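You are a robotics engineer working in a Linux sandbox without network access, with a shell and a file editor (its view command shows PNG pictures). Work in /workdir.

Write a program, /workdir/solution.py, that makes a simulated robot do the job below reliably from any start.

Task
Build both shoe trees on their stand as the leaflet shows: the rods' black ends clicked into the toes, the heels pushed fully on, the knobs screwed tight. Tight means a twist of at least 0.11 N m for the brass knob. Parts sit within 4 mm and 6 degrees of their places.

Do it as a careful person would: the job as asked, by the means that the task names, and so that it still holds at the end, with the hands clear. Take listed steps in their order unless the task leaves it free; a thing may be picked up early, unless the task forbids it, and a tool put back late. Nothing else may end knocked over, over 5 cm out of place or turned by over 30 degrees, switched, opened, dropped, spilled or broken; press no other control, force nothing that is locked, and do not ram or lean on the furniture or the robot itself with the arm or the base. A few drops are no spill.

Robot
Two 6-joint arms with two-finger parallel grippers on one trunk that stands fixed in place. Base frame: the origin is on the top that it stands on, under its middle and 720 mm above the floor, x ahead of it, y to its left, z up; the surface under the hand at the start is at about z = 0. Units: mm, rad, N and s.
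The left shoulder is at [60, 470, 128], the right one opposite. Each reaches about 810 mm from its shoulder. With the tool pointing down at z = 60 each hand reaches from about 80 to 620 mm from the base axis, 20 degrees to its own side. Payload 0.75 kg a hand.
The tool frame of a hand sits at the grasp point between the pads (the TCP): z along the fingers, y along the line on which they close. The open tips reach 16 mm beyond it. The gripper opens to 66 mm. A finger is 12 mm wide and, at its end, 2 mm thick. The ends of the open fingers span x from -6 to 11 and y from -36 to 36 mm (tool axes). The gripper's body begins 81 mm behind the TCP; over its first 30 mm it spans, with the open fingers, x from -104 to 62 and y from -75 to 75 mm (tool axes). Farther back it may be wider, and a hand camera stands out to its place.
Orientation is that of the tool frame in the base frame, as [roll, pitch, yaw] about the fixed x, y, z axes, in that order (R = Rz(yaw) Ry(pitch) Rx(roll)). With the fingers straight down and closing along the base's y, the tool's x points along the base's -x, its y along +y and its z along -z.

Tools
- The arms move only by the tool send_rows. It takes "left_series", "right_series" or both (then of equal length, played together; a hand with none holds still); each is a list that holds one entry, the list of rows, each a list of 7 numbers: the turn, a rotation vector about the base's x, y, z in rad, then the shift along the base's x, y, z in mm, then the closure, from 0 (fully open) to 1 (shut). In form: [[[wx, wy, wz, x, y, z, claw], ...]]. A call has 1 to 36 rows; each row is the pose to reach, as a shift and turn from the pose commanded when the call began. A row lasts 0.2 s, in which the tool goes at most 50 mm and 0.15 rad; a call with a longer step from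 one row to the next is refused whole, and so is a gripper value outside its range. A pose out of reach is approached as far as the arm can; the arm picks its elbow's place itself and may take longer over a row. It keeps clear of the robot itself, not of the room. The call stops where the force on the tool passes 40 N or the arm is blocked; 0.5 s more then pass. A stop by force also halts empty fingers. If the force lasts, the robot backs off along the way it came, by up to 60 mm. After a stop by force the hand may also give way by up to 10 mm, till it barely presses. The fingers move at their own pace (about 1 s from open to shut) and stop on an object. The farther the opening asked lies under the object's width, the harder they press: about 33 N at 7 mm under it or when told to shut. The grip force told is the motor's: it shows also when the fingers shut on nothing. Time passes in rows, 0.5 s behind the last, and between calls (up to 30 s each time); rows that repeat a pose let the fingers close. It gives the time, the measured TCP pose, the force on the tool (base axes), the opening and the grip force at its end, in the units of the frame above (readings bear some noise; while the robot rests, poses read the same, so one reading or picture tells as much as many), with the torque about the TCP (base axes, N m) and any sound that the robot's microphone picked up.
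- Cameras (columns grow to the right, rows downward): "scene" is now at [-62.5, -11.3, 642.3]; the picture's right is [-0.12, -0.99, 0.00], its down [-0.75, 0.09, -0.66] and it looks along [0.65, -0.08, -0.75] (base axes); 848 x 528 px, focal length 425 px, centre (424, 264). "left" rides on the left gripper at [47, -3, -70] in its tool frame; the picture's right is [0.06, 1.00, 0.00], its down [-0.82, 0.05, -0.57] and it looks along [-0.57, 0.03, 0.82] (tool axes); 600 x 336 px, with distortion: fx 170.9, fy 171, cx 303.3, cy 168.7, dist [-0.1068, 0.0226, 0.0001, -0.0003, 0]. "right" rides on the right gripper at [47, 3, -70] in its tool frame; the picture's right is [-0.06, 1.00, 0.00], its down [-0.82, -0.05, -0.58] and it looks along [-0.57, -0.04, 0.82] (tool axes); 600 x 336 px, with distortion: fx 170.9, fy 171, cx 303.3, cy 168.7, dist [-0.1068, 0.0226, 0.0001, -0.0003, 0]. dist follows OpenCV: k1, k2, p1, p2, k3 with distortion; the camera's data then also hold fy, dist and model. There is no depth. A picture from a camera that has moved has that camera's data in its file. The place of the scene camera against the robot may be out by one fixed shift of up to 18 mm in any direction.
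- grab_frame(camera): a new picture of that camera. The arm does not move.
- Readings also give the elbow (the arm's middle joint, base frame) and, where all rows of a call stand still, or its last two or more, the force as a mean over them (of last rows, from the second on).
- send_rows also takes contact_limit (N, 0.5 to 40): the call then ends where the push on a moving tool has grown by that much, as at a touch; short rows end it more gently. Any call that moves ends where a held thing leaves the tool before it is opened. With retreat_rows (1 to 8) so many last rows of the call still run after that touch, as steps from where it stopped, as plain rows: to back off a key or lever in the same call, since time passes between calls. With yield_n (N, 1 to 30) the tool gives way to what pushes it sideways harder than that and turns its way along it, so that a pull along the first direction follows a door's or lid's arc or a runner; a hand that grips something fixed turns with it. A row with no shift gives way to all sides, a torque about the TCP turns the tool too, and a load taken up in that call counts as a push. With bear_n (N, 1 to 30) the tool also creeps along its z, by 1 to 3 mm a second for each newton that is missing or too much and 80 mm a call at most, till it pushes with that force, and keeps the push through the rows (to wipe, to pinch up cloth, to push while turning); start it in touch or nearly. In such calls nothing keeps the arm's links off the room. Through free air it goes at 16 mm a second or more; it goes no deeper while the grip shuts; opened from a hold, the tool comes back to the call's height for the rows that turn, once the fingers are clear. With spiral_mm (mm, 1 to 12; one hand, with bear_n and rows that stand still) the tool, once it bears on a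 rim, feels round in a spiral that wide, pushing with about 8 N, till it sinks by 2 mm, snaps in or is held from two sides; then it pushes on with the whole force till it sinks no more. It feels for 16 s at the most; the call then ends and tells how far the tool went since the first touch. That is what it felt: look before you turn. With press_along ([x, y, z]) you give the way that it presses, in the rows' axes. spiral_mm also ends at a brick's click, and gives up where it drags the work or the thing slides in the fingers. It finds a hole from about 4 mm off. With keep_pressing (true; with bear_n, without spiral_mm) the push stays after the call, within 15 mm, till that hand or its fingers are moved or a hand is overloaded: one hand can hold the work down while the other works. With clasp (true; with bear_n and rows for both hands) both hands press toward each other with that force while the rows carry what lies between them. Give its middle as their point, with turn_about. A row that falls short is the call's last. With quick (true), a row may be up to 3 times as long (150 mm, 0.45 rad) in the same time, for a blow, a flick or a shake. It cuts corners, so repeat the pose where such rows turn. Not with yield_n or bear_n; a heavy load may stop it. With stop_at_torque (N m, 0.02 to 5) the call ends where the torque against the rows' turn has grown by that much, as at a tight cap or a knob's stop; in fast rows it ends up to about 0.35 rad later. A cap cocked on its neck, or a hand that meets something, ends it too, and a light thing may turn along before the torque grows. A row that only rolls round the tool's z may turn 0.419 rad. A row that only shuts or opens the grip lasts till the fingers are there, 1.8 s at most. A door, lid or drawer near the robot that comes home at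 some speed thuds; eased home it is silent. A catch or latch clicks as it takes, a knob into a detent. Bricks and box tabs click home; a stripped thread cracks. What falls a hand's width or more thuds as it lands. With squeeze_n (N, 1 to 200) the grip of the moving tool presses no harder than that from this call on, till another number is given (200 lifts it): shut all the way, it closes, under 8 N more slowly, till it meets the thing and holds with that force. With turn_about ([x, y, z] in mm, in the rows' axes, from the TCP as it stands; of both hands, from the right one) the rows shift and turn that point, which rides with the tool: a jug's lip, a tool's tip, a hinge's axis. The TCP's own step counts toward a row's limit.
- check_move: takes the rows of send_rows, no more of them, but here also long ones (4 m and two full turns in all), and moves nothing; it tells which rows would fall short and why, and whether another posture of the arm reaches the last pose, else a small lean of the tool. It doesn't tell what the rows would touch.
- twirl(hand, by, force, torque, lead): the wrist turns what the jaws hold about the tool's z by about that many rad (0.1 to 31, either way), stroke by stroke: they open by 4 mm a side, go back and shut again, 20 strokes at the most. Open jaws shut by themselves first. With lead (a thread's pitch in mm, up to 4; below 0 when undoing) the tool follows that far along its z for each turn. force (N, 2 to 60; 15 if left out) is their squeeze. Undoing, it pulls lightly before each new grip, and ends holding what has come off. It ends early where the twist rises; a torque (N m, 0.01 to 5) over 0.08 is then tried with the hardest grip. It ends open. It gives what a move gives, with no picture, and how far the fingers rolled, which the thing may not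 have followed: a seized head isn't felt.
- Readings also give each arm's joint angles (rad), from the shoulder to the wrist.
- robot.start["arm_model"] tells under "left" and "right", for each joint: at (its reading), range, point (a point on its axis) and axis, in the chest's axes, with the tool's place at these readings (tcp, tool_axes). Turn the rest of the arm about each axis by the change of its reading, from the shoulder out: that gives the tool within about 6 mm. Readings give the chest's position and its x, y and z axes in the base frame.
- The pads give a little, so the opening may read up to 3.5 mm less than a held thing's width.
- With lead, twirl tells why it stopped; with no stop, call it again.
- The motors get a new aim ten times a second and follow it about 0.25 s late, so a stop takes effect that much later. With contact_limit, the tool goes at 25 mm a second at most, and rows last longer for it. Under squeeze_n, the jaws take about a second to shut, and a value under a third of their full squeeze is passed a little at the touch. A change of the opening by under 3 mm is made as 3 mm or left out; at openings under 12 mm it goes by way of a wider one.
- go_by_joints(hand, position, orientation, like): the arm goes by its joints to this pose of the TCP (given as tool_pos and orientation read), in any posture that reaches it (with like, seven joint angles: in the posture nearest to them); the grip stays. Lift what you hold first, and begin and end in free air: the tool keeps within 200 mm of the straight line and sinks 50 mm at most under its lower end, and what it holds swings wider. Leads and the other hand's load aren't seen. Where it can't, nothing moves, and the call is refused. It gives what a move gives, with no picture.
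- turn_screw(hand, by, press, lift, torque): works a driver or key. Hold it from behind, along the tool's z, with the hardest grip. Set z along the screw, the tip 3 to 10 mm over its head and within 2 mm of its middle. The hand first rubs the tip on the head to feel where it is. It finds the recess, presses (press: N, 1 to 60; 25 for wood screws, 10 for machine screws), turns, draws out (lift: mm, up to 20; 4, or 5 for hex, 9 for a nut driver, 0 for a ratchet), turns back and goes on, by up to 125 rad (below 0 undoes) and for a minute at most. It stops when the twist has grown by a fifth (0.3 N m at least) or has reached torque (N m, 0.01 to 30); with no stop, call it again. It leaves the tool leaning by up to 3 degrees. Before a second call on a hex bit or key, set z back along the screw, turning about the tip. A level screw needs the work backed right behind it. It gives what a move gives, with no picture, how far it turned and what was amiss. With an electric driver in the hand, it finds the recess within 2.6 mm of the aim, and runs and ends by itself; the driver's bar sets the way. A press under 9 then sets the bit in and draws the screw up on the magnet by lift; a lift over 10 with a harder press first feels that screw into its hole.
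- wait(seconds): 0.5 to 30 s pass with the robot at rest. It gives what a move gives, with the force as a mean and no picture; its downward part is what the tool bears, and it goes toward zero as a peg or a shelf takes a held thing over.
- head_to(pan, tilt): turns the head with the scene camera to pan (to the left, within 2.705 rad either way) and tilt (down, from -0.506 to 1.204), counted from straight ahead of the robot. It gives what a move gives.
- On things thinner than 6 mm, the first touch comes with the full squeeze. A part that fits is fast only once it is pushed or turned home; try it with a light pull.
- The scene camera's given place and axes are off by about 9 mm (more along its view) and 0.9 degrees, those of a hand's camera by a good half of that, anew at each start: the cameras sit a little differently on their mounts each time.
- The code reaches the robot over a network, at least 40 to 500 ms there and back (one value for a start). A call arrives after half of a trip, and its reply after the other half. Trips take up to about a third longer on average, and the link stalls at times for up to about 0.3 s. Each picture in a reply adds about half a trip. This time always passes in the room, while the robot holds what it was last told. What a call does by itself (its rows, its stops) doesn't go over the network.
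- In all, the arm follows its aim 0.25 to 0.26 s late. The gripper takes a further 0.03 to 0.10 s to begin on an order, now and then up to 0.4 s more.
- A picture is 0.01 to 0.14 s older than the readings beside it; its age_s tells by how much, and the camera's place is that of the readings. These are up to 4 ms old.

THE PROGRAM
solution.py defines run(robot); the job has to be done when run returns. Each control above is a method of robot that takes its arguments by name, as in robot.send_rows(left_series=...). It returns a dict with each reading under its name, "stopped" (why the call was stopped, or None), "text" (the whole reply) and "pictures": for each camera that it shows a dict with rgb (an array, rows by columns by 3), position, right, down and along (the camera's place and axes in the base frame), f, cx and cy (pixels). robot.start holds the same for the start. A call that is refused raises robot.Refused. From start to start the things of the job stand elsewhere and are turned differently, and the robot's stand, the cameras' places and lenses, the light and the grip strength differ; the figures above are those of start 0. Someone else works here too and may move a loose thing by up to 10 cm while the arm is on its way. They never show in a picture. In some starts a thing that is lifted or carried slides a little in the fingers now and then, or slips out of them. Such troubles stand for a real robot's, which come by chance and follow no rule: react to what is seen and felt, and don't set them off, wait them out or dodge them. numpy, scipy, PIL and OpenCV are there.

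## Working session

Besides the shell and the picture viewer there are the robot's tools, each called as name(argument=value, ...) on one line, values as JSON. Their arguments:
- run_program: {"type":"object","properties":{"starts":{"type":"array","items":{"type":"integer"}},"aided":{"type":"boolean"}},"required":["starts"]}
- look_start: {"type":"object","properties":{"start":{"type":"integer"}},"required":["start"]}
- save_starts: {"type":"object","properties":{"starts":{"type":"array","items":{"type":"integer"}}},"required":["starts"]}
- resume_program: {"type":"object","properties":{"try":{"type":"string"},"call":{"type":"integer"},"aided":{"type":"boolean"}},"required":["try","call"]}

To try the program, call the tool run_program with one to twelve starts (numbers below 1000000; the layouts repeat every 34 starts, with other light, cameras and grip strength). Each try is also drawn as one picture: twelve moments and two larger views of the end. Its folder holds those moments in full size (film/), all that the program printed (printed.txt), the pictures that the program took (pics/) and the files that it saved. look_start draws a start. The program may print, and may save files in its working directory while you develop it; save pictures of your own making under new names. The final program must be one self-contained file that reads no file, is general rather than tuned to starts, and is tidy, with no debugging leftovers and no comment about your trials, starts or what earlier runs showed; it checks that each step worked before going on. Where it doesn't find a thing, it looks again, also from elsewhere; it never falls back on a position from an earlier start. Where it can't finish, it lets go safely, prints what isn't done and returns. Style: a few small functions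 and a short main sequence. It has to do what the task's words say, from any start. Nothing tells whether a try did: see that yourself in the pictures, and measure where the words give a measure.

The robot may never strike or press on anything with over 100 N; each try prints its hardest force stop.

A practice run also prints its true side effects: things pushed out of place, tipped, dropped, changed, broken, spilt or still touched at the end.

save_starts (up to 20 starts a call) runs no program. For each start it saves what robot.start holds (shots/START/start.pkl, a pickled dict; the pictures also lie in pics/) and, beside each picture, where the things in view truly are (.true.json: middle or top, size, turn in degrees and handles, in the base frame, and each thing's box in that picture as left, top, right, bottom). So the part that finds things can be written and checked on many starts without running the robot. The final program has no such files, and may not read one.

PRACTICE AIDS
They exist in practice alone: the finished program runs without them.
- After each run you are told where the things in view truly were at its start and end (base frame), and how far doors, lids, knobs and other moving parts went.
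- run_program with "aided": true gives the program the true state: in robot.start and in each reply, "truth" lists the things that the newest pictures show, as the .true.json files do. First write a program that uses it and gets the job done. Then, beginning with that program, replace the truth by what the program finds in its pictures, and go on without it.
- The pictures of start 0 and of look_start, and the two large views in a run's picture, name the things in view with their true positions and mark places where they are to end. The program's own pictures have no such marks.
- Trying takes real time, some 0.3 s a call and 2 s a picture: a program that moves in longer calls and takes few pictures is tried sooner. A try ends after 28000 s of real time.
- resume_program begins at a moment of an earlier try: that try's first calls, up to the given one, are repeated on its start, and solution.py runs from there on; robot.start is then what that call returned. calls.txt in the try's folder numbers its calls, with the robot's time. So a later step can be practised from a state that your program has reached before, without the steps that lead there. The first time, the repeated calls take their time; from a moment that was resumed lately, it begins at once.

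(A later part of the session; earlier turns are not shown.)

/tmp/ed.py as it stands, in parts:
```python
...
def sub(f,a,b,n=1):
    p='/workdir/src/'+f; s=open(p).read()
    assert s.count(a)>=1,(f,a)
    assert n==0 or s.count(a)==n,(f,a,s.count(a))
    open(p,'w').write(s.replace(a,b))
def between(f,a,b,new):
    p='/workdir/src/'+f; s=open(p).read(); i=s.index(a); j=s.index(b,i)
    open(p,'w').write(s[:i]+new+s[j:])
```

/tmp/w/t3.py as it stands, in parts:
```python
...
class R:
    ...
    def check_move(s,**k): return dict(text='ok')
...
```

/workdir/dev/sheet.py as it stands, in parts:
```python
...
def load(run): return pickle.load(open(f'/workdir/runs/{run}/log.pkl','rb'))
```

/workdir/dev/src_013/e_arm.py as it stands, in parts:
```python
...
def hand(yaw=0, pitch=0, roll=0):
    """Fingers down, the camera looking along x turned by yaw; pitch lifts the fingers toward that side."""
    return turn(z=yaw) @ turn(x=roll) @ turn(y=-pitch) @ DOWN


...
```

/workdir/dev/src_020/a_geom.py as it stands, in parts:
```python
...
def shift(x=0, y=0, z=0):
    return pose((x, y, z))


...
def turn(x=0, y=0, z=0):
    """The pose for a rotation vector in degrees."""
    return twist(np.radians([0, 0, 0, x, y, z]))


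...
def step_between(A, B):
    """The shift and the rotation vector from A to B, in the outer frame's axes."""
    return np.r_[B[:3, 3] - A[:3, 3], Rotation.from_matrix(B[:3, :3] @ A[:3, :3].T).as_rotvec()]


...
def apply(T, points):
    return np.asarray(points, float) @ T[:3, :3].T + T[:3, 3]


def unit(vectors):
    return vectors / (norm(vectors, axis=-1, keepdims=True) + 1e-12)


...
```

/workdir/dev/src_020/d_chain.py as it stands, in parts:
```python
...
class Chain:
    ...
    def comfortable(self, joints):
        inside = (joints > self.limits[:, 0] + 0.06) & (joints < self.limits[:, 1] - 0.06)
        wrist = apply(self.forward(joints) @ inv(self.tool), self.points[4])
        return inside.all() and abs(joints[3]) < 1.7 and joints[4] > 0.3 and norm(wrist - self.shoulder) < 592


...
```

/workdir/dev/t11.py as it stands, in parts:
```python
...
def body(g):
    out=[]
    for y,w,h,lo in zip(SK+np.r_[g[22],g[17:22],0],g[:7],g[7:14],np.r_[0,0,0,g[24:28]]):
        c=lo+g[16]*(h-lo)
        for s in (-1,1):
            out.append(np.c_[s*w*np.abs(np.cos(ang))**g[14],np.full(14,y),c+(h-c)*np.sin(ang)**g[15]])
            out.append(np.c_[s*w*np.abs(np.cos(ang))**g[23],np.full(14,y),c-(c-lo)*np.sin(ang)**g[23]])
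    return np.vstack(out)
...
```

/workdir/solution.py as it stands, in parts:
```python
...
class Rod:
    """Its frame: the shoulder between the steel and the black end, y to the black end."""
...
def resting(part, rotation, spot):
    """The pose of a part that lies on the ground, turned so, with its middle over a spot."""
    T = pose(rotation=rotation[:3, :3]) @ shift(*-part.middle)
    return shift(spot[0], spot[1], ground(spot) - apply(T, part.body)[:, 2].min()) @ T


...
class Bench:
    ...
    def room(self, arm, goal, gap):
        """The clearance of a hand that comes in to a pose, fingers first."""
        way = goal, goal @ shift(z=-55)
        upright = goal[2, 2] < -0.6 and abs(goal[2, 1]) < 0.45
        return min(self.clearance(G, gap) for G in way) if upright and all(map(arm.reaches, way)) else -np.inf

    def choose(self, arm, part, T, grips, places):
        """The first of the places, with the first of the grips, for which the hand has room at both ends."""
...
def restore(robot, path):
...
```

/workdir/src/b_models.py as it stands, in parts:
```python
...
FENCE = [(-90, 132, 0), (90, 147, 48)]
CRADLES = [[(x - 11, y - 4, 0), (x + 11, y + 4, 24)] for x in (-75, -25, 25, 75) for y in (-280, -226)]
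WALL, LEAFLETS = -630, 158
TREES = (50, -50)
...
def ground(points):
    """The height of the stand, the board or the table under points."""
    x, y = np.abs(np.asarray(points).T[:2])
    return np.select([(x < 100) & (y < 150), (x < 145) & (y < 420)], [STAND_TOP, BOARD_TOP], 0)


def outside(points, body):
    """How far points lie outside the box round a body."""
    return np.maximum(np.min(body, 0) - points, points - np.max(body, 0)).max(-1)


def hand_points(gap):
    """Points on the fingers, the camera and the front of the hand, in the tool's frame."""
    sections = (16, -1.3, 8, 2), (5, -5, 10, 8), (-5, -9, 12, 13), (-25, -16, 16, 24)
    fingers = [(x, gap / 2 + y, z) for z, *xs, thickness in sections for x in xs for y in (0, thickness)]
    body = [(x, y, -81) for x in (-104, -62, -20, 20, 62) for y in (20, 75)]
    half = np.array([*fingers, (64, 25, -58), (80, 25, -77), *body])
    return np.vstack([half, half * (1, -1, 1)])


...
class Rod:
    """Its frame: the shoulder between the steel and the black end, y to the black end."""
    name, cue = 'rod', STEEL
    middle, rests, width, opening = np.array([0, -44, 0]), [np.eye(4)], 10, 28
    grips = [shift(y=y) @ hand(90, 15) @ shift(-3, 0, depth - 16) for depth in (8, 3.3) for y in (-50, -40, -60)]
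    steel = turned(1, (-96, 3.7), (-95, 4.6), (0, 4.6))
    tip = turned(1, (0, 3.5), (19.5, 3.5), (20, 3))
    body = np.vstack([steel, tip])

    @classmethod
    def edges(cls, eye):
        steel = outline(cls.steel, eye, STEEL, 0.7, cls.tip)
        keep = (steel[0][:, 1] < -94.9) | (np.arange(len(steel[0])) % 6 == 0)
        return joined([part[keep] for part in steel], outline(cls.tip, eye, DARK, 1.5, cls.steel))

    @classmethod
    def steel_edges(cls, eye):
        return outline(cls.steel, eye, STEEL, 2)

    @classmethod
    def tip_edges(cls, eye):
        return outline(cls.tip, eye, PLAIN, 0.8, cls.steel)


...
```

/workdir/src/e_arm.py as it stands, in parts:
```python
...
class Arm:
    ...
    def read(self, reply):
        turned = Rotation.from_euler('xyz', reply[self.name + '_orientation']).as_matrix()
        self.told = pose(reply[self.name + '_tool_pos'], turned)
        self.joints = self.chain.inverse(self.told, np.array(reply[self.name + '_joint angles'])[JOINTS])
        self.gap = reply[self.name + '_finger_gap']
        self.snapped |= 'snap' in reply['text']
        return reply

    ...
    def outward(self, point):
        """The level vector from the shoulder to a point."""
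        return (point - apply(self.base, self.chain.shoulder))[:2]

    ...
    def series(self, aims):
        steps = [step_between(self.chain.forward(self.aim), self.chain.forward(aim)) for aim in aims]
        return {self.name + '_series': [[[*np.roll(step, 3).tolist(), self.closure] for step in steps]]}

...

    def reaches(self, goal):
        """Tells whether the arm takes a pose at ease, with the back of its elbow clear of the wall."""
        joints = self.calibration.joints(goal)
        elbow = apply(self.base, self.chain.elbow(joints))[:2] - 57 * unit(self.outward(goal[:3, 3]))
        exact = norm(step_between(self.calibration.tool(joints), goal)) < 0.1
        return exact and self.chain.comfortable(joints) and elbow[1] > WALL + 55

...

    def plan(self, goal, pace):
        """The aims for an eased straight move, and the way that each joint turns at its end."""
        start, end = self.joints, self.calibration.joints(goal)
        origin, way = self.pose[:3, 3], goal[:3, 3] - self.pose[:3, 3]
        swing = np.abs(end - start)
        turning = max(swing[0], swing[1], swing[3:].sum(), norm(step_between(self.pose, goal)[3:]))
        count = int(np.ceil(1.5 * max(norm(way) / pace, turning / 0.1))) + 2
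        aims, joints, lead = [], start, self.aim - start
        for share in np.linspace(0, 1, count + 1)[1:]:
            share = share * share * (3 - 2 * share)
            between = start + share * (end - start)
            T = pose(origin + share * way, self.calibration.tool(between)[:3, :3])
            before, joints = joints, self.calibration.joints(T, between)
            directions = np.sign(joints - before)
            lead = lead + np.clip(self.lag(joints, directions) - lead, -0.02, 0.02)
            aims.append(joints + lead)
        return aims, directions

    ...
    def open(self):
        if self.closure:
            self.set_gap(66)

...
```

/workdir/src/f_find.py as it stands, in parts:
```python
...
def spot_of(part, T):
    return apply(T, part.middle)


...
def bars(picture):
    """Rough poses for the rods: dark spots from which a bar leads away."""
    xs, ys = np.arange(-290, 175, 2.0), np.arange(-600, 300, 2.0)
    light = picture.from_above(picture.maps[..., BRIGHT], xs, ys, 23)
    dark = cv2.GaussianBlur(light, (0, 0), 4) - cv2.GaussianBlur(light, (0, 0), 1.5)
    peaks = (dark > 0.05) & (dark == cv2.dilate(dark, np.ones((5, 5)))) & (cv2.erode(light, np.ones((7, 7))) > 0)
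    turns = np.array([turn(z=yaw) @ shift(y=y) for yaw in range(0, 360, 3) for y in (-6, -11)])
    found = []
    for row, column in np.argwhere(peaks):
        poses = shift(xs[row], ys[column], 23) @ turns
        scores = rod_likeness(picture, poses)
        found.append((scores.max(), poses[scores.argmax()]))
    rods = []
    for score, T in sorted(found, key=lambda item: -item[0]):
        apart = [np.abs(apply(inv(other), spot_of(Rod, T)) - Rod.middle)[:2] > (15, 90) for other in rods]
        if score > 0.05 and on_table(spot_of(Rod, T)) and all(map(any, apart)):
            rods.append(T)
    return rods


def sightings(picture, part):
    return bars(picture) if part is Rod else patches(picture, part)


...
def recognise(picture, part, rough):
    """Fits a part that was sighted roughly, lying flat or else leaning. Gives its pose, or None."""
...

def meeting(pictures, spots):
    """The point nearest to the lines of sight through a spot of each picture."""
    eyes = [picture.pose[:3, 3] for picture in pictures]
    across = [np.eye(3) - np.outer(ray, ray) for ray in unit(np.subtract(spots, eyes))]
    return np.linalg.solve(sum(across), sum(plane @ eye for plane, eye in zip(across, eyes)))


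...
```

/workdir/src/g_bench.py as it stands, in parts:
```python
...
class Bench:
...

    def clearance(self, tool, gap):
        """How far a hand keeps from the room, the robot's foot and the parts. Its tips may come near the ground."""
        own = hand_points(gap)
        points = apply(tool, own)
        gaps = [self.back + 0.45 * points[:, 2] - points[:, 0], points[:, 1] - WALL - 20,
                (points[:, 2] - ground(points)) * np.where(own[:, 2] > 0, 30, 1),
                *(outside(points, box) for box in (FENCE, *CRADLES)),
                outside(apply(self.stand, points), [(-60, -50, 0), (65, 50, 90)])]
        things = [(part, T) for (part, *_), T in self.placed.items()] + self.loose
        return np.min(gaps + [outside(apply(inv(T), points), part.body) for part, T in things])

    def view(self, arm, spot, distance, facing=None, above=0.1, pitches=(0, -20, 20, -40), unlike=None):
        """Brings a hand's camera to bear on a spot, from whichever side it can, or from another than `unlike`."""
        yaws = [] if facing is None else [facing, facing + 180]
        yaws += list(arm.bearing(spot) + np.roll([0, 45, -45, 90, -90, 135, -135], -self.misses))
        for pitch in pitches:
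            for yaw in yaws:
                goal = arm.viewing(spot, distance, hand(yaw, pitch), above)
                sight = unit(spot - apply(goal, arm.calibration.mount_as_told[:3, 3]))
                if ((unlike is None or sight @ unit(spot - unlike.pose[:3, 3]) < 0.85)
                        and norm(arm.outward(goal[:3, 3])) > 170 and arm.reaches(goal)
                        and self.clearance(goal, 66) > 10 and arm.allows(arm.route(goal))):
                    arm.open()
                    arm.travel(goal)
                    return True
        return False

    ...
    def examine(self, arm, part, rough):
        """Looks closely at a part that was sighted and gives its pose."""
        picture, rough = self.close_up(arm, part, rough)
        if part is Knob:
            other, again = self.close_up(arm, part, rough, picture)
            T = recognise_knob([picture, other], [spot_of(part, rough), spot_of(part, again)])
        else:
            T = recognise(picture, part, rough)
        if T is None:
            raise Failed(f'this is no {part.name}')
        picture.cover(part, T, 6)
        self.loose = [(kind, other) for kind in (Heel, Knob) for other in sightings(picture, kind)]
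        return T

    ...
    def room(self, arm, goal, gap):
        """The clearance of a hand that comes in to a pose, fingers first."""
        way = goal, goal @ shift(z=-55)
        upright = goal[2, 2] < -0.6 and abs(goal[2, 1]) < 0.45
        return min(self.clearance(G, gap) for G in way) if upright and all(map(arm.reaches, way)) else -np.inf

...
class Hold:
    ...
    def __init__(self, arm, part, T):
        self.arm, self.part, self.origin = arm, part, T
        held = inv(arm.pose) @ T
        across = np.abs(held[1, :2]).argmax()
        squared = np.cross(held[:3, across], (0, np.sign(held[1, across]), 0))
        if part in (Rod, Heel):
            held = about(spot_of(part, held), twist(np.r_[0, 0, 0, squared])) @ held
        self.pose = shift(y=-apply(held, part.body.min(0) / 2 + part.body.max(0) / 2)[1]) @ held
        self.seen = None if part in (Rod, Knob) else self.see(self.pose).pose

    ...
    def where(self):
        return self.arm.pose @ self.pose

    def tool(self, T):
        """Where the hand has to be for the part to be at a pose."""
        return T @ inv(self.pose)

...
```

```bash
cd /workdir; grep -n "" runs/026_start1050/log.txt | awk '{split($1,a,":"); if ((a[2]>=88 && a[2]<=97)||(a[2]>=108 && a[2]<=125)||(a[2]>=132 && a[2]<=160)) print}' | grep -v -E "clear|press" | sed -E 's/\[<.*\] ->/->/; s/ +/ /g' | cut -c1-200
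```

```text
107:89 204s fit_part pic27 Toe <61.6 200.1 9.3 | h4.1 z(0.0 -0.0 +)> arr -> Fit(0.97 n72 <61.9 202.6 9.7 | h5.0 z(0.0 -0.1 +)> [-0.5 2.4 0.5 0.1 0. 1. ])
108:90 206s move left <59.5 230.1 48.8 | h-85.9 z(1.4 -19.9 -)> 10 -> None err [ 0.3 -0.2 -0.4 0.2 0. 0. ] F [-11.9 7.6 2.4] gap 66.10
109:91 208s move left <59.7 226.7 39.4 | h-85.9 z(1.4 -19.9 -)> 10 -> None err [ 0.4 -0.7 1.1 -0.1 -0.1 0.1] F [ 2.8 -0.5 6.4] gap 66.10
110:92 209s settle left <59.7 226.7 39.4 | h-85.9 z(1.4 -19.9 -)> 1.20 -> True err [ 0.3 0.3 0.4 -0.1 -0. 0.2] F [ 4.7 -3.8 -0.1] gap 66.10
111:93 211s set_gap left 0 -> gap 62.60 N 29.70
112:95 212s fit_part pic28 Toe <-15.1 -0.2 37.9 | h-89.7 z(-20.1 -0.1 -)> arr <60.1 227.4 39.7 | h-85.7 z(1.4 -20.0 -)> -> Fit(0.87 n48 <-13.8 0.5 37.5 | h-90.9 z(-21.9 0.3 -)> [ 0.2 -0. -1.6 -0.1 1.8
113:95 212s take -> 
114:96 215s # send_rows {} STOP stopped in row 7 (left hand): the held thing left the tool; the commanded pose is now the measured one []
115:96 215s ! the left hand was stopped on its way
116:96 215s MISHAP the left hand was stopped on its way
129:109 241s sightings pic31 Toe -> [<-60.0 200.9 9.0 | h-0.0 z(0.0 0.0 +)> <54.9 202.3 9.0 | h-0.0 z(0.0 0.0 +)>]
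130:109 241s best Fit(1.11 n103 <62.2 200.6 9.2 | h4.9 z(-0.0 -0.0 +)> [ 0.4 -0.2 0.3 0. -0. -0.3])
131:109 241s fit_part pic31 Toe <62.2 200.6 9.2 | h4.9 z(-0.0 -0.0 +)> arr -> Fit(0.96 n103 <62.1 200.7 9.4 | h4.9 z(-0.0 -0.1 +)> [-0.1 0. 0.2 0.1 -0. 0. ])
132:109 241s recognise pic31 Toe <54.9 202.3 9.0 | h-0.0 z(0.0 0.0 +)> -> <62.2 200.6 9.2 | h4.9 z(-0.0 -0.0 +)>
133:109 241s sightings pic31 Heel -> [<-64.3 216.2 9.0 | h-0.0 z(0.0 0.0 +)> <-55.7 276.5 9.0 | h-0.0 z(0.0 0.0 +)>]
134:109 241s sightings pic31 Knob -> [<66.7 383.4 9.0 | h-0.0 z(0.0 0.0 +)>]
135:109 241s examine -> <62.2 200.6 9.2 | h4.9 z(-0.0 -0.0 +)>
136:109 241s find -> [left <62.2 200.6 9.2 | h4.9 z(-0.0 -0.0 +)>]
137:110 241s choose left Toe <62.2 200.6 9.2 | h4.9 z(-0.0 -0.0 +)> -> [<-0.0 26.7 30.1 | h-90.0 z(0.0 -20.0 -)> <50.0 16.0 26.6 | h-0.0 z(0.0 0.0 +)>]
138:110 241s > take left Toe <62.2 200.6 9.2 | h4.9 z(-0.0 -0.0 +)> <-0.0 26.7 30.1 | h-90.0 z(0.0 -20.0 -)>
139:111 244s set_gap left 66 -> gap 65.80 N 0.00
140:112 250s move left <58.3 245.9 125.0 | h-85.1 z(1.7 -19.9 -)> -> None err [-1.1 2.9 0.5 -0.6 0.3 0.6] F [-6.2 3. 2.1] gap 65.80
141:113 252s move left <58.3 245.9 91.0 | h-85.1 z(1.7 -19.9 -)> -> None err [ 0.8 -0.2 4.5 -0.8 -0.4 0.4] F [ 2.5 -0.5 7. ] gap 65.80
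142:115 253s fit_part pic32 Toe <62.2 200.6 9.2 | h4.9 z(-0.0 -0.0 +)> arr -> Fit(0.99 n77 <62.9 202.3 9.8 | h6.1 z(0.0 -0.0 +)> [-0.3 1.5 0.6 0. 0. 1.2])
143:116 256s move left <59.2 235.3 61.9 | h-85.1 z(1.7 -19.9 -)> 10 -> None err [-0.4 1.7 -1.1 -0.2 -0.1 0.2] F [ 3.6 -0.5 6.8] gap 65.80
144:118 257s fit_part pic33 Toe <62.2 200.6 9.2 | h4.9 z(-0.0 -0.0 +)> arr -> Fit(0.96 n71 <62.6 202.9 9.8 | h5.9 z(0.0 -0.1 +)> [-0.5 2.1 0.6 0. 0. 1. ])
145:119 259s move left <59.6 230.6 48.7 | h-85.1 z(1.7 -19.9 -)> 10 -> None err [-0.6 -1.1 0.3 -0. -0.3 -0.1] F [-9.7 7.4 2.8] gap 65.80
146:120 261s move left <59.9 227.2 39.3 | h-85.1 z(1.7 -19.9 -)> 10 -> None err [-0.4 0.1 0.4 0.1 0.1 0. ] F [-10.6 7.6 3.7] gap 65.80
147:120 261s settle left <59.9 227.2 39.3 | h-85.1 z(1.7 -19.9 -)> 1.20 -> True err [-0.4 0.1 0.4 0.1 0.1 0. ] F [-10.6 7.6 3.7] gap 65.80
148:121 263s set_gap left 0 -> gap 62.30 N 29.80
149:123 264s fit_part pic34 Toe <-14.0 -0.1 37.7 | h-89.9 z(-20.0 0.0 -)> arr <60.3 226.4 39.8 | h-85.1 z(1.7 -19.9 -)> -> Fit(0.91 n51 <-13.4 0.5 37.3 | h-90.8 z(-21.7 0.4 -)> [-0.3 0. -1.5 0. 1.6 -0
150:123 264s take -> 
151:124 267s # send_rows {} STOP stopped in row 7 (left hand): the held thing left the tool; the commanded pose is now the measured one []
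152:124 267s ! the left hand was stopped on its way
153:124 267s MISHAP the left hand was stopped on its way
161:132 286s anchor <-0.0 0.4 -0.1 | h-0.0 z(0.0 -0.0 +)> -> None
162:132 286s > find [left] Toe [50 110 0]
163:133 286s sightings pic36 Toe -> [<20.9 -527.3 0.0 | h-0.0 z(0.0 0.0 +)> <53.9 200.2 9.0 | h-0.0 z(0.0 0.0 +)> <-124.6 -408.6 9.0 | h-0.0 z(0.0 0.0 +)> <-60.7 200.6 9.0 | h-0.0 z(0.0 0.0 +)>]
164:133 286s > examine left Toe <53.9 200.2 9.0 | h-0.0 z(0.0 0.0 +)>
165:135 292s move left <9.9 274.6 125.9 | h-36.7 z(0.0 -0.0 -)> -> None err [-0.3 1.7 0.3 0.6 -0.3 0. ] F [ 12.8 -10.6 2. ] gap 65.50
166:137 293s sightings pic37 Toe -> [<-60.1 200.3 9.0 | h-0.0 z(0.0 0.0 +)> <54.6 201.1 9.0 | h-0.0 z(0.0 0.0 +)>]
167:137 293s best Fit(1.13 n105 <61.4 199.4 9.2 | h4.3 z(-0.0 -0.0 +)> [ 0.4 -0.2 0.3 0. -0. -0.1])
168:137 293s fit_part pic37 Toe <61.4 199.4 9.2 | h4.3 z(-0.0 -0.0 +)> arr -> Fit(0.98 n105 <61.4 199.5 9.4 | h4.3 z(-0.0 -0.1 +)> [-0.1 0. 0.2 0.1 -0. 0. ])
169:137 293s recognise pic37 Toe <54.6 201.1 9.0 | h-0.0 z(0.0 0.0 +)> -> <61.4 199.4 9.2 | h4.3 z(-0.0 -0.0 +)>
170:137 293s sightings pic37 Heel -> [<-55.7 275.8 9.0 | h-0.0 z(0.0 0.0 +)> <-64.5 215.8 9.0 | h-0.0 z(0.0 0.0 +)>]
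171:137 293s sightings pic37 Knob -> [<66.7 383.3 9.0 | h-0.0 z(0.0 0.0 +)>]
172:137 293s examine -> <61.4 199.4 9.2 | h4.3 z(-0.0 -0.0 +)>
173:137 293s find -> [left <61.4 199.4 9.2 | h4.3 z(-0.0 -0.0 +)>]
174:138 293s choose left Toe <61.4 199.4 9.2 | h4.3 z(-0.0 -0.0 +)> -> [<-0.0 26.7 30.1 | h-90.0 z(0.0 -20.0 -)> <50.0 16.0 26.6 | h-0.0 z(0.0 0.0 +)>]
175:138 293s > take left Toe <61.4 199.4 9.2 | h4.3 z(-0.0 -0.0 +)> <-0.0 26.7 30.1 | h-90.0 z(0.0 -20.0 -)>
176:139 296s set_gap left 66 -> gap 65.50 N 0.00
177:140 302s move left <58.0 244.7 125.0 | h-85.7 z(1.5 -19.9 -)> -> None err [ 0.9 1.1 0.1 -1. 0.1 0.4] F [-1.8 -0.8 5. ] gap 65.50
178:141 304s move left <58.0 244.7 91.0 | h-85.7 z(1.5 -19.9 -)> -> None err [-0. -1.2 3. -0.5 0.3 0.3] F [ 3. -0.5 6.5] gap 65.50
179:143 305s fit_part pic38 Toe <61.4 199.4 9.2 | h4.3 z(-0.0 -0.0 +)> arr -> Fit(0.95 n74 <61.9 201.0 9.7 | h5.3 z(-0.0 -0.1 +)> [-0.4 1.4 0.5 0. 0. 1. ])
180:144 308s move left <58.8 234.2 61.9 | h-85.7 z(1.5 -19.9 -)> 10 -> None err [ 0.3 0.9 0.8 -0.1 -0.1 0.2] F [ 2.8 -1.3 7. ] gap 65.50
181:146 309s fit_part pic39 Toe <61.4 199.4 9.2 | h4.3 z(-0.0 -0.0 +)> arr -> Fit(0.96 n71 <61.7 201.9 9.9 | h5.1 z(-0.0 -0.0 +)> [-0.5 2.4 0.6 0. 0. 0.8])
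182:147 311s move left <59.2 229.4 48.7 | h-85.7 z(1.5 -19.9 -)> 10 -> None err [ 0.5 0.9 0.7 -0.1 -0.2 -0.1] F [-9. 6.3 2.2] gap 65.50
183:148 313s move left <59.4 226.0 39.3 | h-85.7 z(1.5 -19.9 -)> 10 -> None err [ 0.7 -1.3 2. -0.3 -0.5 -0.1] F [-3.1 2.6 5.2] gap 65.50
184:151 316s settle left <59.4 226.0 39.3 | h-85.7 z(1.5 -19.9 -)> 1.20 -> True err [-0. -0.3 0.4 -0.2 -0.5 0.1] F [-6.8 5. -1.5] gap 65.50
185:152 318s set_gap left 0 -> gap 62.10 N 30.10
186:154 319s fit_part pic40 Toe <-11.6 -0.5 38.5 | h-89.8 z(-20.8 0.7 -)> arr <60.5 223.8 41.4 | h-85.5 z(2.2 -20.6 -)> -> Fit(0.88 n50 <-12.3 0.5 37.2 | h-91.1 z(-21.7 1.2 -)> [-1.3 0.1 -2. -0. 1. -1
187:154 319s take -> 
188:155 322s move left <60.5 223.8 95.9 | h-85.5 z(2.2 -20.6 -)> -> None err [ 0.4 -0.1 -1.9 0.2 0.3 -0.2] F [ -0.4 -0.1 -11.8] gap 62.10
189:156 325s move left <50.1 36.0 104.7 | h-89.7 z(0.7 -27.7 -)> -> None err [ 0. -0. -3.2 0.4 0.2 0.3] F [-14. 16. -3.1] gap 62.10
190:158 326s fit_part pic41 Toe <-12.3 0.5 37.2 | h-91.1 z(-21.7 1.2 -)> arr <50.2 35.7 101.6 | h-89.5 z(0.7 -27.4 -)> -> Fit(0.91 n51 <-12.2 0.5 37.2 | h-91.1 z(-21.5 1.2 -)> [ 0.2 0. 0.1 0. -0.2 -0.
191:159 329s move left <50.1 36.0 86.7 | h-89.7 z(0.7 -27.7 -)> 8 -> None err [ 0.6 1.2 -1.1 0.2 -0.1 0.4] F [ 3. -3.6 4.5] gap 62.10
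192:160 330s move left <50.1 36.0 78.7 | h-89.7 z(0.7 -27.7 -)> 8 -> None err [-2. -0.8 -2.3 0.2 -0.1 -0.4] F [-5.9 7.2 2.5] gap 62.10
```

```bash
cd /workdir; for s in 1042 1046 1051 1033; do echo == $s; grep -E "before|snap|STOP stopped" runs/026_start$s/log.txt | sed -E 's/ +/ /g' | cut -c1-110; done
```

```text
== 1042
220 445s before 8 [ 1.6 -0.1 0.7] [-9.60 -14.80 3.30]
221 447s before 12 [1.5 0.5 0.8] [-10.10 -20.60 1.70]
222 448s before 15 [2. 1. 0.8] [-11.10 -23.60 0.20]
223 450s # send_rows {} heard: snap ['heard']
278 560s before 8 [ 1.8 -1.3 0.6] [-9.60 -18.40 5.00]
279 562s before 12 [ 2.5 -1. 0.7] [-9.90 -22.10 2.00]
280 564s # send_rows {} heard: snap ['heard']
351 728s before 8 [1.2 0.1 0.7] [-8.30 -18.70 5.30]
352 730s before 12 [2.2 0.5 0.8] [-5.20 -21.10 3.70]
353 732s # send_rows {} heard: snap ['heard']
408 846s before 8 [ 2. -2.2 0.4] [-7.40 -22.00 7.30]
409 848s before 12 [ 2.1 -1.7 0.5] [-8.30 -28.40 3.50]
410 849s before 15 [ 2.3 -0.9 0.5] [-6.40 -23.70 8.60]
411 851s before 18 [ 2.6 -0.3 0.6] [-8.00 -31.80 5.10]
412 853s # send_rows {} STOP stopped in row 5 (right hand): the force on the tool passed its limit at 40 N (th
413 854s before 21 [4. 0.4 1.8] [-0.50 -1.10 0.40]
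414 856s # send_rows {} STOP heard: snap / stopped in row 5 (right hand): the force on the tool passed its lim
818 1790s # send_rows {'stop_at_torque': 0.1} STOP stopped in row 22 (right hand): the torque grew by the amou
1102 2506s # send_rows {'stop_at_torque': 0.1} STOP stopped in row 15 (right hand): the torque grew by the amo
== 1046
228 433s before 8 [2. 0.3 0.5] [-9.40 -17.00 2.10]
229 435s before 12 [2.4 0.9 0.6] [-11.40 -22.50 1.50]
230 437s before 15 [3.6 1.9 1.1] [-8.70 -25.30 1.20]
231 438s # send_rows {} heard: snap ['heard']
286 542s before 8 [ 1. -1. 0.4] [-8.50 -17.80 2.50]
287 544s before 12 [ 1.2 -0.6 0.4] [-5.70 -14.70 4.10]
288 546s before 15 [2.7 1.1 2.4] [-7.20 -24.00 3.20]
289 548s before 18 [3.3 2.5 2.6] [-12.50 -32.80 0.90]
290 549s # send_rows {} STOP heard: snap / stopped in row 5 (right hand): the force on the tool passed its lim
363 708s before 8 [0.7 0.8 0.8] [-4.60 -13.60 3.90]
364 710s before 12 [1. 2.2 0.7] [-6.90 -23.20 2.30]
365 712s before 15 [2.6 2.6 0.7] [-4.10 -24.20 4.10]
366 713s # send_rows {} heard: snap ['heard']
422 821s before 8 [ 2. -0. 1.1] [-4.70 -18.20 5.50]
423 822s before 12 [2.2 0.5 1.1] [-5.00 -17.30 6.30]
424 824s before 15 [2.6 1. 1. ] [-6.10 -32.20 2.70]
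425 826s before 18 [3.6 1.8 1.2] [-4.60 -29.80 5.90]
426 827s # send_rows {} STOP stopped in row 4 (right hand): the force on the tool passed its limit at 40 N (th
427 829s before 21 [5.6 1.9 2.4] [-0.30 -1.70 0.00]
428 831s # send_rows {} STOP heard: snap / stopped in row 5 (right hand): the force on the tool passed its lim
797 1658s # send_rows {'stop_at_torque': 0.1} STOP stopped in row 18 (right hand): the torque grew by the amou
1103 2344s # send_rows {'stop_at_torque': 0.1} STOP stopped in row 14 (right hand): the torque grew by the amo
== 1051
220 424s before 8 [1.7 0.6 0.6] [-9.90 -18.10 3.80]
221 425s before 12 [2.4 1.2 0.5] [-8.20 -19.70 2.20]
222 427s # send_rows {} heard: snap ['heard']
277 531s before 8 [ 2. -0.2 0.5] [-8.80 -18.90 4.10]
278 532s before 12 [2.9 0.2 0.4] [-8.60 -19.40 2.80]
279 534s before 15 [3.4 0.6 0.5] [-9.00 -26.00 2.50]
280 536s before 18 [4.2 1.1 1. ] [-11.60 -29.30 1.60]
281 538s # send_rows {} heard: snap ['heard']
352 694s before 8 [ 0.6 -0.8 0.8] [-6.00 -16.90 6.00]
353 696s before 12 [1.7 1.4 1.1] [-1.50 -10.30 5.80]
354 698s before 15 [2.1 1.9 0.8] [-8.00 -29.80 1.20]
355 699s # send_rows {} heard: snap ['heard']
411 808s before 8 [ 2.6 -0.3 0.9] [-5.70 -24.40 9.40]
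412 809s before 12 [3. 0.4 1. ] [-8.10 -29.70 3.40]
413 811s before 15 [4.1 1. 0.9] [-6.10 -28.00 7.60]
414 813s before 18 [4.8 1.7 1. ] [-8.40 -27.90 8.10]
415 814s # send_rows {} STOP stopped in row 4 (right hand): the force on the tool passed its limit at 40 N (th
416 816s before 21 [6.3 1.9 2.5] [-0.50 0.30 1.90]
417 818s # send_rows {} STOP heard: snap / stopped in row 5 (right hand): the force on the tool passed its lim
771 1636s # send_rows {'stop_at_torque': 0.1} STOP stopped in row 23 (right hand): the torque grew by the amou
1031 2257s # send_rows {'stop_at_torque': 0.1} STOP stopped in row 17 (right hand): the torque grew by the amo
== 1033
222 456s before 8 [ 1.6 -0.3 1.4] [-8.30 -13.80 4.70]
223 458s before 12 [2.5 0.4 1.2] [-6.10 -13.20 4.70]
224 459s # send_rows {} heard: snap ['heard']
279 571s before 8 [ 2. -0.8 1.3] [-9.90 -16.70 7.00]
280 573s before 12 [ 2.8 -0.3 1.4] [-6.60 -17.10 5.80]
281 575s before 15 [3.9 0.1 1.3] [-11.40 -28.40 4.10]
282 577s # send_rows {} heard: snap ['heard']
353 742s before 8 [0.8 0.7 1.4] [-6.50 -16.20 4.90]
354 744s before 12 [1.8 0.9 1.3] [-6.30 -23.40 1.40]
355 746s # send_rows {} heard: snap ['heard']
418 875s before 8 [ 0.5 -1.3 0.7] [-9.10 -18.40 9.50]
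419 877s before 12 [ 1.4 -0.9 0.9] [-7.40 -24.20 4.00]
420 879s # send_rows {} heard: snap ['heard']
794 1766s # send_rows {'stop_at_torque': 0.1} STOP stopped in row 13 (right hand): the torque grew by the amou
1056 2410s # send_rows {'stop_at_torque': 0.1} STOP stopped in row 14 (right hand): the torque grew by the amo
```

```bash
cd /workdir; cat > /tmp/e2.py <<'EOF'
exec(open('/tmp/ed.py').read())
# wall
between('e_arm.py','    def reaches(self, goal):','    def plan(self, goal, pace):','''    def from_wall(self, joints):
        """How far the elbow's back, the wrist and the hand are from the wall."""
        T = self.calibration.tool(joints)
        elbow = apply(self.base, self.chain.elbow(joints))[:2] - 57 * unit(self.outward(T[:3, 3]))
        wrist = apply(T, (0, 0, -200))
        return min(elbow[1] - 25, wrist[1] - 45, apply(T, hand_points(66))[:, 1].min()) - WALL

    def reaches(self, goal):
        """Tells whether the arm takes a pose at ease and clear of the wall."""
        joints = self.calibration.joints(goal)
        exact = norm(step_between(self.calibration.tool(joints), goal)) < 0.1
        return exact and self.chain.comfortable(joints) and self.from_wall(joints) > 30

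    def allows(self, goals):
        """Tells whether the arm can go through these poses without meeting the wall or the robot."""
        stops = [self.joints, *map(self.calibration.joints, goals)]
        path = [joints for a, b in zip(stops, stops[1:]) for joints in np.linspace(a, b, 5)[1:]]
        return min(map(self.from_wall, path)) > 15 and 'short' not in self.robot.check_move(**self.series(path))['text']

''')
sub('b_models.py','''    body = [(x, y, -81) for x in (-104, -62, -20, 20, 62) for y in (20, 75)]''','''    body = [(x, y, z) for x in (-104, -62, -20, 20, 62) for y in (20, 75) for z in (-81, -111)]''')
sub('b_models.py','''WALL, LEAFLETS = -630, 158''','''HAND = [(-16, -57, -81), (16, 57, 16)], [(-104, -75, -260), (85, 75, -55)]
WALL, LEAFLETS = -630, 158''')
sub('b_models.py','''def hand_points(gap):''','''def beyond(points, body):
    """How far points lie outside a convex body."""
    ways = unit(np.delete(np.argwhere(np.ones((3, 3, 3))) - 1, 13, 0)).T
    return (points @ ways - (body @ ways).max(0)).max(-1)


def hand_points(gap):''')
between('g_bench.py','    def clearance(self, tool, gap):','    def view(self','''    def clearance(self, arm, tool, gap):
        """How far a hand keeps from the room, the robot and the parts. Its tips may come near the ground."""
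        own = hand_points(gap)
        points = apply(tool, own)
        gaps = [self.back + 0.45 * points[:, 2] - points[:, 0],
                (points[:, 2] - ground(points)) * np.where(own[:, 2] > 0, 30, 1),
                *(outside(points, box) for box in (FENCE, *CRADLES)),
                *(outside(apply(inv(arm.other.pose), points), box) - 20 for box in HAND),
                outside(apply(self.stand, points), [(-60, -50, 0), (65, 50, 90)])]
        things = [(part, T) for (part, *_), T in self.placed.items()] + self.loose
        return np.min(gaps + [beyond(apply(inv(T), points), part.body) for part, T in things])

''')
sub('g_bench.py','self.clearance(goal, 66)','self.clearance(arm, goal, 66)')
sub('g_bench.py','self.clearance(G, gap)','self.clearance(arm, G, gap)')
sub('g_bench.py','''        self.loose = [(kind, other) for kind in (Heel, Knob) for other in sightings(picture, kind)]
''','''        self.loose = neighbours(picture, spot_of(part, T))
''')
sub('f_find.py','''def meeting(pictures, spots):''','''def neighbours(picture, spot):
    """The heels and knobs in a picture with their rough poses, or exact ones for the heels close to a spot."""
    found = [(Knob, T) for T in sightings(picture, Knob)]
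    for T in sightings(picture, Heel):
        exact = recognise(picture, Heel, T) if norm(spot_of(Heel, T) - spot) < 100 else None
        found.append((Heel, T if exact is None else exact))
    return found


def meeting(pictures, spots):''')
sub('f_find.py','np.arange(-600, 300, 2.0)','np.arange(-480, 70, 2.0)')
sub('b_models.py','''    grips = [shift(y=y) @ hand(90, 15) @ shift(-3, 0, depth - 16) for depth in (8, 3.3) for y in (-50, -40, -60)]''','''    grips = [shift(y=y) @ turn(y=roll) @ hand(90, 15) @ shift(-3, 0, depth - 16)
             for roll in (0, 13, -13, 25, -25) for depth in (8, 3.3) for y in (-50, -40, -60)]''')
sub('g_bench.py','''        self.arm, self.part, self.origin = arm, part, T
''','''        self.arm, self.part = arm, part
''')
sub('g_bench.py','''        self.seen = None if part in''','''        self.origin = self.where
        self.seen = None if part in''')
EOF
python /tmp/e2.py; ./build.sh; ls shots | tr '\n' ' '; python -c "
import json,glob
f=sorted(glob.glob('shots/22/pics/*scene*.true.json'))[0]; print(f); d=json.load(open(f)); print(type(d)); print(json.dumps(d)[:900])"
```

```text
1902 solution.py
0 1 10 11 12 13 14 15 16 17 18 19 2 20 21 22 23 24 25 26 27 28 29 3 30 31 32 33 4 5 6 7 8 9 shots/22/pics/000_scene.true.json
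<class 'dict'>
{"time_s": 0.0, "things": [{"name": "cedar toe piece", "centre": [288.0, 232.0, 35.0], "size": [66.0, 52.0, 115.0], "yaw": -5.0, "tilt": 90, "foot_top_z": [9.0, 61.0], "box": [222, 259, 288, 298]}, {"name": "cedar heel piece", "centre": [206.0, -477.0, 26.0], "size": [52.0, 52.0, 52.0], "yaw": 75.0, "tilt": 0, "foot_top_z": [0.0, 52.0], "box": [605, 243, 646, 278]}, {"name": "cedar toe piece", "centre": [402.0, 232.0, 35.0], "size": [66.0, 52.0, 115.0], "yaw": 5.0, "tilt": 90, "foot_top_z": [9.0, 61.0], "box": [227, 208, 289, 249]}, {"name": "cedar heel piece", "centre": [364.0, -401.0, 35.0], "size": [52.0, 52.0, 52.0], "yaw": 13.0, "tilt": 0, "foot_top_z": [9.0, 61.0], "box": [543, 186, 579, 220]}, {"name": "steel rod", "centre": [271.0, -267.0, 23.0], "size": [10.0, 10.0, 116.0], "yaw": 0.0, "tilt": 90, "foot_top_z": [17.0, 29.0], "box": [483, 242, 540, 255]}, {"name": "steel rod", "c
```

```bash
cd /tmp/w; cat > t4.py <<'EOF'
import sys,time,glob,json
exec(open('/workdir/solution.py').read())
class R:
    Refused=RuntimeError
    def check_move(s,**k): return dict(text='ok')
_ST['mute']=True
cp={-25:'026_start1033',25:'026_start1046',-75:'024_start40'}
def layout(n):
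    th=json.load(open('/workdir/shots/%d/pics/000_scene.true.json'%n))['things']
    st=[t for t in th if t['name']=='shoe tree stand'][0]; o=np.array([*st['centre'][:2],0])
    heels=[resting(Heel,turn(z=t['yaw']+90),np.array(t['centre'])-o) for t in th if 'heel' in t['name']]
    b=restore(R(),'/workdir/runs/%s/cp_11.pkl'%cp[int(o[1])])
    return b,heels
def pick(b,heels,x):
    T=shift(x,-203,23); b.loose=[(Heel,h) for h in heels]
    try:
        g,_=b.choose(b.right,Rod,T,Rod.grips,[T]); k=[i for i,q in enumerate(Rod.grips) if q is g][0]
        return '%d(%.0f)'%(k,b.room(b.right,T@g,28))
    except Failed: return 'X'
if __name__=='__main__':
  for n in range(34):
    b,heels=layout(n)
    print(n,[pick(b,heels,x) for x in (75,25,-25,-75)],[h[:2,3].round().tolist() for h in heels],b.pressed)
EOF
python t4.py
```

```text
0 ['0(11)', '0(11)', '0(11)', '0(11)'] [[-123.0, -449.0], [-34.0, -463.0]] 50
1 ['0(11)', '0(11)', '0(11)', '0(11)'] [[-169.0, -361.0], [-77.0, -399.0]] 50
2 ['0(11)', '0(11)', '0(11)', '0(11)'] [[-164.0, -261.0], [-134.0, -444.0]] 50
3 ['0(11)', '0(11)', '0(11)', '0(11)'] [[-14.0, -415.0], [-154.0, -292.0]] 50
4 ['0(11)', '0(11)', '0(11)', '0(11)'] [[-123.0, -315.0], [15.0, -392.0]] 50
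5 ['0(11)', '0(11)', '0(11)', '0(11)'] [[-132.0, -321.0], [1.0, -467.0]] 50
6 ['0(11)', '0(11)', '0(11)', '0(11)'] [[-138.0, -344.0], [3.0, -348.0]] 50
7 ['0(11)', '0(11)', '0(11)', '0(11)'] [[-112.0, -354.0], [69.0, -348.0]] 50
8 ['0(11)', '0(11)', '0(11)', '6(9)'] [[-138.0, -273.0], [-28.0, -457.0]] 50
9 ['0(11)', '0(11)', '0(11)', '0(11)'] [[-168.0, -298.0], [65.0, -415.0]] 50
10 ['0(11)', '0(11)', '0(11)', '0(11)'] [[-39.0, -452.0], [37.0, -414.0]] 50
11 ['0(11)', '0(11)', '0(11)', '0(11)'] [[54.0, -383.0], [-135.0, -465.0]] 50
12 ['0(11)', '0(11)', '0(11)', '0(11)'] [[-61.0, -441.0], [-173.0, -270.0]] 50
13 ['0(11)', '0(11)', '0(11)', '0(11)'] [[-55.0, -441.0], [-156.0, -357.0]] 50
14 ['0(11)', '0(11)', '0(11)', '0(11)'] [[-16.0, -363.0], [-13.0, -463.0]] 50
15 ['0(11)', '0(11)', '0(11)', '0(11)'] [[-68.0, -434.0], [34.0, -444.0]] 50
16 ['0(11)', '0(11)', '0(11)', '0(11)'] [[-166.0, -295.0], [31.0, -440.0]] 50
17 ['0(11)', '0(11)', '0(11)', '0(11)'] [[-144.0, -305.0], [36.0, -380.0]] 50
18 ['0(11)', '0(11)', '0(11)', '0(11)'] [[-134.0, -436.0], [50.0, -359.0]] 50
19 ['0(11)', '0(11)', '0(11)', '0(11)'] [[-6.0, -468.0], [60.0, -373.0]] 50
20 ['0(11)', '0(11)', '0(11)', '0(11)'] [[-111.0, -441.0], [20.0, -471.0]] 50
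21 ['0(11)', '0(11)', '0(11)', '0(11)'] [[53.0, -443.0], [-162.0, -269.0]] 50
22 ['0(11)', '0(11)', '0(11)', '0(11)'] [[-138.0, -450.0], [21.0, -376.0]] 50
23 ['0(11)', '0(11)', '0(11)', '0(11)'] [[-165.0, -266.0], [-77.0, -450.0]] 50
24 ['0(11)', '0(11)', '0(11)', '21(9)'] [[21.0, -378.0], [-128.0, -239.0]] 50
25 ['0(11)', '0(11)', '0(11)', '0(11)'] [[-192.0, -321.0], [-7.0, -393.0]] 50
26 ['0(11)', '0(11)', '0(11)', '0(9)'] [[-66.0, -441.0], [-140.0, -297.0]] 50
27 ['0(11)', '0(11)', '0(11)', '0(11)'] [[-70.0, -407.0], [-173.0, -288.0]] 50
28 ['0(11)', '0(11)', '0(11)', '0(11)'] [[-57.0, -392.0], [-169.0, -250.0]] 50
29 ['0(11)', '0(11)', '0(11)', '0(11)'] [[-123.0, -385.0], [55.0, -431.0]] 50
30 ['0(11)', '0(11)', '0(11)', '0(11)'] [[22.0, -471.0], [-132.0, -355.0]] 50
31 ['0(11)', '0(11)', '0(11)', '0(11)'] [[7.0, -382.0], [-112.0, -458.0]] 50
32 ['0(11)', '0(11)', '0(11)', '0(11)'] [[-134.0, -385.0], [-9.0, -370.0]] 50
33 ['0(11)', '0(11)', '0(11)', '0(11)'] [[-116.0, -461.0], [35.0, -447.0]] 50
```

```bash
cd /workdir; grep -n "" runs/026_start1042/log.txt | awk '{split($1,a,":"); if ((a[2]>=510 && a[2]<=548)) print}' | grep -v -E "clear|press|set_gap" | sed -E 's/\[<.*\] ->/->/; s/ +/ /g' | cut -c1-200; grep -c "no longer" runs/02*/log.txt | grep -v ":0"
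```

```text
566:510 1078s move left <-50.0 107.7 96.6 | h-90.0 z(0.0 -45.0 -)> -> None err [-0. 2.1 1. -0. -0. 0.5] F [ 1.4 -2.1 6.6] gap 0.00
567:511 1080s move left <-50.0 103.7 82.6 | h-90.0 z(0.0 -45.0 -)> 8 -> None err [-0.4 0.9 -0.5 0.4 -0.1 0.1] F [-7.1 10.5 3.2] gap 0.00
569:513 1084s > find [right] Heel [ -50. -116. 54.6]
570:514 1084s sightings pic88 Heel -> [<-138.0 -458.2 0.0 | h-0.0 z(0.0 0.0 +)>]
571:514 1084s > examine right Heel <-138.0 -458.2 0.0 | h-0.0 z(0.0 0.0 +)>
572:515 1084s # check right hand would fall short: row 4, 5, 6, 7, 8, 9, 10, 11, 12 (row 4: joint 6 at its end (1 is at the shoulder
573:516 1084s # check right hand would fall short: row 4, 5, 6, 7, 8, 9, 10, 11, 12 (row 4: joint 6 at its end (1 is at the shoulder
574:516 1084s ! the heel is not seen from near
575:518 1090s move right <-114.7 -309.3 205.9 | h103.8 z(-0.0 0.0 -)> -> None err [ 0.1 -0.6 0.1 -0. 0.2 -0. ] F [8. 8.6 4.8] gap 66.00
576:520 1091s sightings pic89 Heel -> []
577:522 1094s move right <-86.0 -286.4 205.8 | h103.9 z(-0.2 -0.1 -)> -> None err [-0.8 -1.6 -0.7 -0.2 0.2 -0. ] F [-8.1 -6.8 -6.1] gap 66.00
578:523 1096s move right <23.2 -307.1 205.9 | h81.8 z(0.0 0.0 -)> -> None err [-2.6 1.8 -0.2 0.3 0.1 -0. ] F [-12.2 -5.7 -7.5] gap 66.00
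579:525 1097s sightings pic90 Heel -> []
580:527 1102s move right <-29.9 -496.2 205.9 | h49.4 z(0.0 0.0 -)> -> None err [-1.4 1.9 1.5 -0.3 -0.2 0.1] F [12.4 -2.2 4.8] gap 66.00
581:529 1103s sightings pic91 Heel -> [<-139.6 -453.4 0.0 | h-0.0 z(0.0 0.0 +)>]
582:529 1103s > examine right Heel <-139.6 -453.4 0.0 | h-0.0 z(0.0 0.0 +)>
583:530 1103s # check right hand would fall short: row 4, 5, 6, 7, 8, 9, 10, 11, 12 (row 4: joint 6 at its end (1 is at the shoulder
584:531 1103s # check right hand would fall short: row 4, 5, 6, 7, 8, 9, 10, 11, 12 (row 4: joint 6 at its end (1 is at the shoulder
585:531 1103s ! the heel is not seen from near
586:534 1117s move right <-98.5 -272.4 205.9 | h-80.2 z(0.0 -0.0 -)> -> None err [ 2.3 1.4 -0.1 -0.9 -0.1 0.1] F [-7.3 -8.1 -7.1] gap 66.00
587:535 1119s move right <-137.6 -309.9 205.9 | h-80.2 z(0.0 -0.0 -)> -> None err [ 0.9 0.4 -0.1 -0.5 -0.4 0. ] F [7.6 8.1 5. ] gap 66.00
588:537 1120s sightings pic92 Heel -> [<-137.2 -457.1 0.0 | h-0.0 z(0.0 0.0 +)>]
589:537 1120s > examine right Heel <-137.2 -457.1 0.0 | h-0.0 z(0.0 0.0 +)>
590:539 1122s move right <-98.2 -272.7 205.6 | h-80.2 z(0.3 -0.5 -)> -> None err [ 0.6 -1.6 -0.3 -0.5 -0.1 0.1] F [-6.7 -7.4 -5.8] gap 66.00
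591:540 1127s move right <-29.4 -427.5 125.0 | h-138.9 z(-0.0 -0.0 -)> -> None err [-2.5 1.7 2. 0. 0.5 -0.4] F [1.8 1.6 7.1] gap 66.00
592:541 1129s move right <-102.1 -432.7 125.0 | h-138.9 z(-0.0 -0.0 -)> -> None err [-0.4 0.6 -0.4 -0.1 0.2 -0.5] F [11.8 0.6 1.6] gap 66.00
593:542 1130s move right <-102.1 -432.7 106.0 | h-138.9 z(-0.0 -0.0 -)> -> None err [-0.9 1.1 0.2 0.2 -0.3 -0.1] F [ 1.9 -1.8 8.2] gap 66.00
594:544 1132s sightings pic93 Heel -> [<-137.0 -457.1 0.0 | h-0.0 z(0.0 0.0 +)>]
595:544 1132s best Fit(1.05 n74 <-134.7 -451.5 -0.1 | h165.4 z(0.0 0.1 +)> [ 0.5 0.4 -0.1 -0.1 0. -0.2])
596:544 1132s fit_part pic93 Heel <-134.7 -451.5 -0.1 | h165.4 z(0.0 0.1 +)> arr -> Fit(0.91 n75 <-134.7 -451.6 -0.2 | h165.4 z(-0.0 0.2 +)> [-0. -0. -0.1 -0.1 -0. 0. ])
597:544 1132s recognise pic93 Heel <-137.0 -457.1 0.0 | h-0.0 z(0.0 0.0 +)> -> <-134.7 -451.5 -0.1 | h165.4 z(0.0 0.1 +)>
598:544 1132s sightings pic93 Heel -> []
599:544 1132s sightings pic93 Knob -> []
600:544 1132s examine -> <-134.7 -451.5 -0.1 | h165.4 z(0.0 0.1 +)>
601:544 1132s find -> [right <-134.7 -451.5 -0.1 | h165.4 z(0.0 0.1 +)>]
602:545 1132s # check right hand would fall short: row 20, 21, 22, 23, 24 (row 20: the arm would meet the robot's body; short by 6.0
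603:546 1132s # check right hand would fall short: row 12, 13, 14, 15, 16, 17, 18, 19, 20, 21, 22, 23, 24 (row 12: joint 6 at its en
604:547 1132s # check right hand would fall short: row 12, 13, 14, 15, 16, 17, 18, 19, 20, 21, 22, 23, 24 (row 12: joint 6 at its en
605:548 1132s # check right hand would fall short: row 21, 22, 23, 24 (row 21: the arm would meet the robot's body; short by 8.0 mm 
runs/020_start11/log.txt:2
runs/020_start28/log.txt:2
runs/020_start3/log.txt:2
runs/025_start45/log.txt:2
```

```bash
cd /workdir; for f in $(grep -l -E "held thing left|slipped out" runs/0{1,2}*/log.txt); do echo "== $f"; awk '/> take/{t=$5} /move (left|right)/{m=$0} /held thing left|slipped out/{ gsub(/ +/," ",m); print "  ",$1,$2,t, substr($0,index($0,"stopped"),30), "| prev:", substr(m,1,70)}' $f; done 2>/dev/null | head -70
```

```text
== runs/015_start0/log.txt
   321 766s right stopped in row 7 (right hand): | prev: 318 760s move right <-42.9 -451.0 36.3 | h152.3 z(1.6 4.7 -)> 10 -> No
== runs/015_start25/log.txt
   572 1244s left stopped in row 7 (left hand):  | prev: 568 1238s move left <-21.0 325.7 35.9 | h86.1 z(-0.0 -0.0 -)> 10 -> No
== runs/015_start5/log.txt
   68 206s left 68 206s MISHAP the toe slipped | prev: 68 206s move left <50.1 37.3 103.1 | h-89.8 z(0.1 -27.2 -)> -> None er
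   105 289s left 105 289s MISHAP the toe slippe | prev: 100 278s move left <50.0 34.6 75.9 | h-89.8 z(0.4 -14.7 -)> 8 -> None 
   213 522s left 213 522s MISHAP the toe slippe | prev: 208 509s move left <49.6 32.7 76.8 | h-89.5 z(-0.5 3.6 -)> 8 -> None e
== runs/019_start6/log.txt
   310 1658s right stopped in row 16 (right hand) | prev: 306 1646s move right <-50.0 -82.0 96.6 | h-146.7 z(-0.0 -0.0 -)> 8 -> 
== runs/020_start5/log.txt
   105 278s left stopped in row 8 (left hand):  | prev: 104 274s move left <-59.3 226.7 94.1 | h-96.3 z(-1.4 -20.0 -)> -> None
== runs/024_start38/log.txt
   685 1510s left stopped in row 6 (left hand):  | prev: 683 1506s move left <-84.7 399.5 36.0 | h-1.5 z(-0.0 0.0 -)> 10 -> Non
   974 2212s right stopped in row 7 (right hand): | prev: 971 2206s move right <-172.7 29.9 20.0 | h2.3 z(0.0 -0.0 -)> 10 -> Non
== runs/024_start41/log.txt
   1071 2535s right stopped in row 27 (right hand) | prev: 1067 2514s move right <-50.0 -80.5 96.6 | h-142.7 z(-0.0 -0.0 -)> 8 ->
== runs/024_start42/log.txt
   107 256s left stopped in row 7 (left hand):  | prev: 104 251s move left <-60.2 227.1 39.5 | h-96.0 z(-2.1 -19.9 -)> 10 -> N
== runs/024_start53/log.txt
   310 724s right stopped in row 3 (right hand): | prev: 307 719s move right <-48.2 -10.0 67.6 | h90.0 z(0.0 15.0 -)> -> None e
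   439 1038s right stopped in row 6 (right hand): | prev: 435 1033s move right <60.2 -358.9 46.8 | h90.1 z(0.1 -0.0 -)> 10 -> No
== runs/025_start43/log.txt
   698 1462s left stopped in row 7 (left hand):  | prev: 696 1458s move left <116.7 385.5 36.0 | h89.2 z(-0.0 0.0 -)> 10 -> Non
   847 1779s left stopped in row 4 (left hand):  | prev: 844 1774s move left <-3.3 333.0 29.7 | h1.2 z(-30.0 -0.6 -)> 10 -> Non
== runs/025_start62/log.txt
   725 1519s left stopped in row 6 (left hand):  | prev: 724 1517s move left <-93.2 464.0 64.5 | h30.2 z(-33.5 -18.9 -)> -> Non
== runs/026_start1050/log.txt
   96 215s left stopped in row 7 (left hand):  | prev: 91 208s move left <59.7 226.7 39.4 | h-85.9 z(1.4 -19.9 -)> 10 -> None
   124 267s left stopped in row 7 (left hand):  | prev: 120 261s move left <59.9 227.2 39.3 | h-85.1 z(1.7 -19.9 -)> 10 -> Non
```

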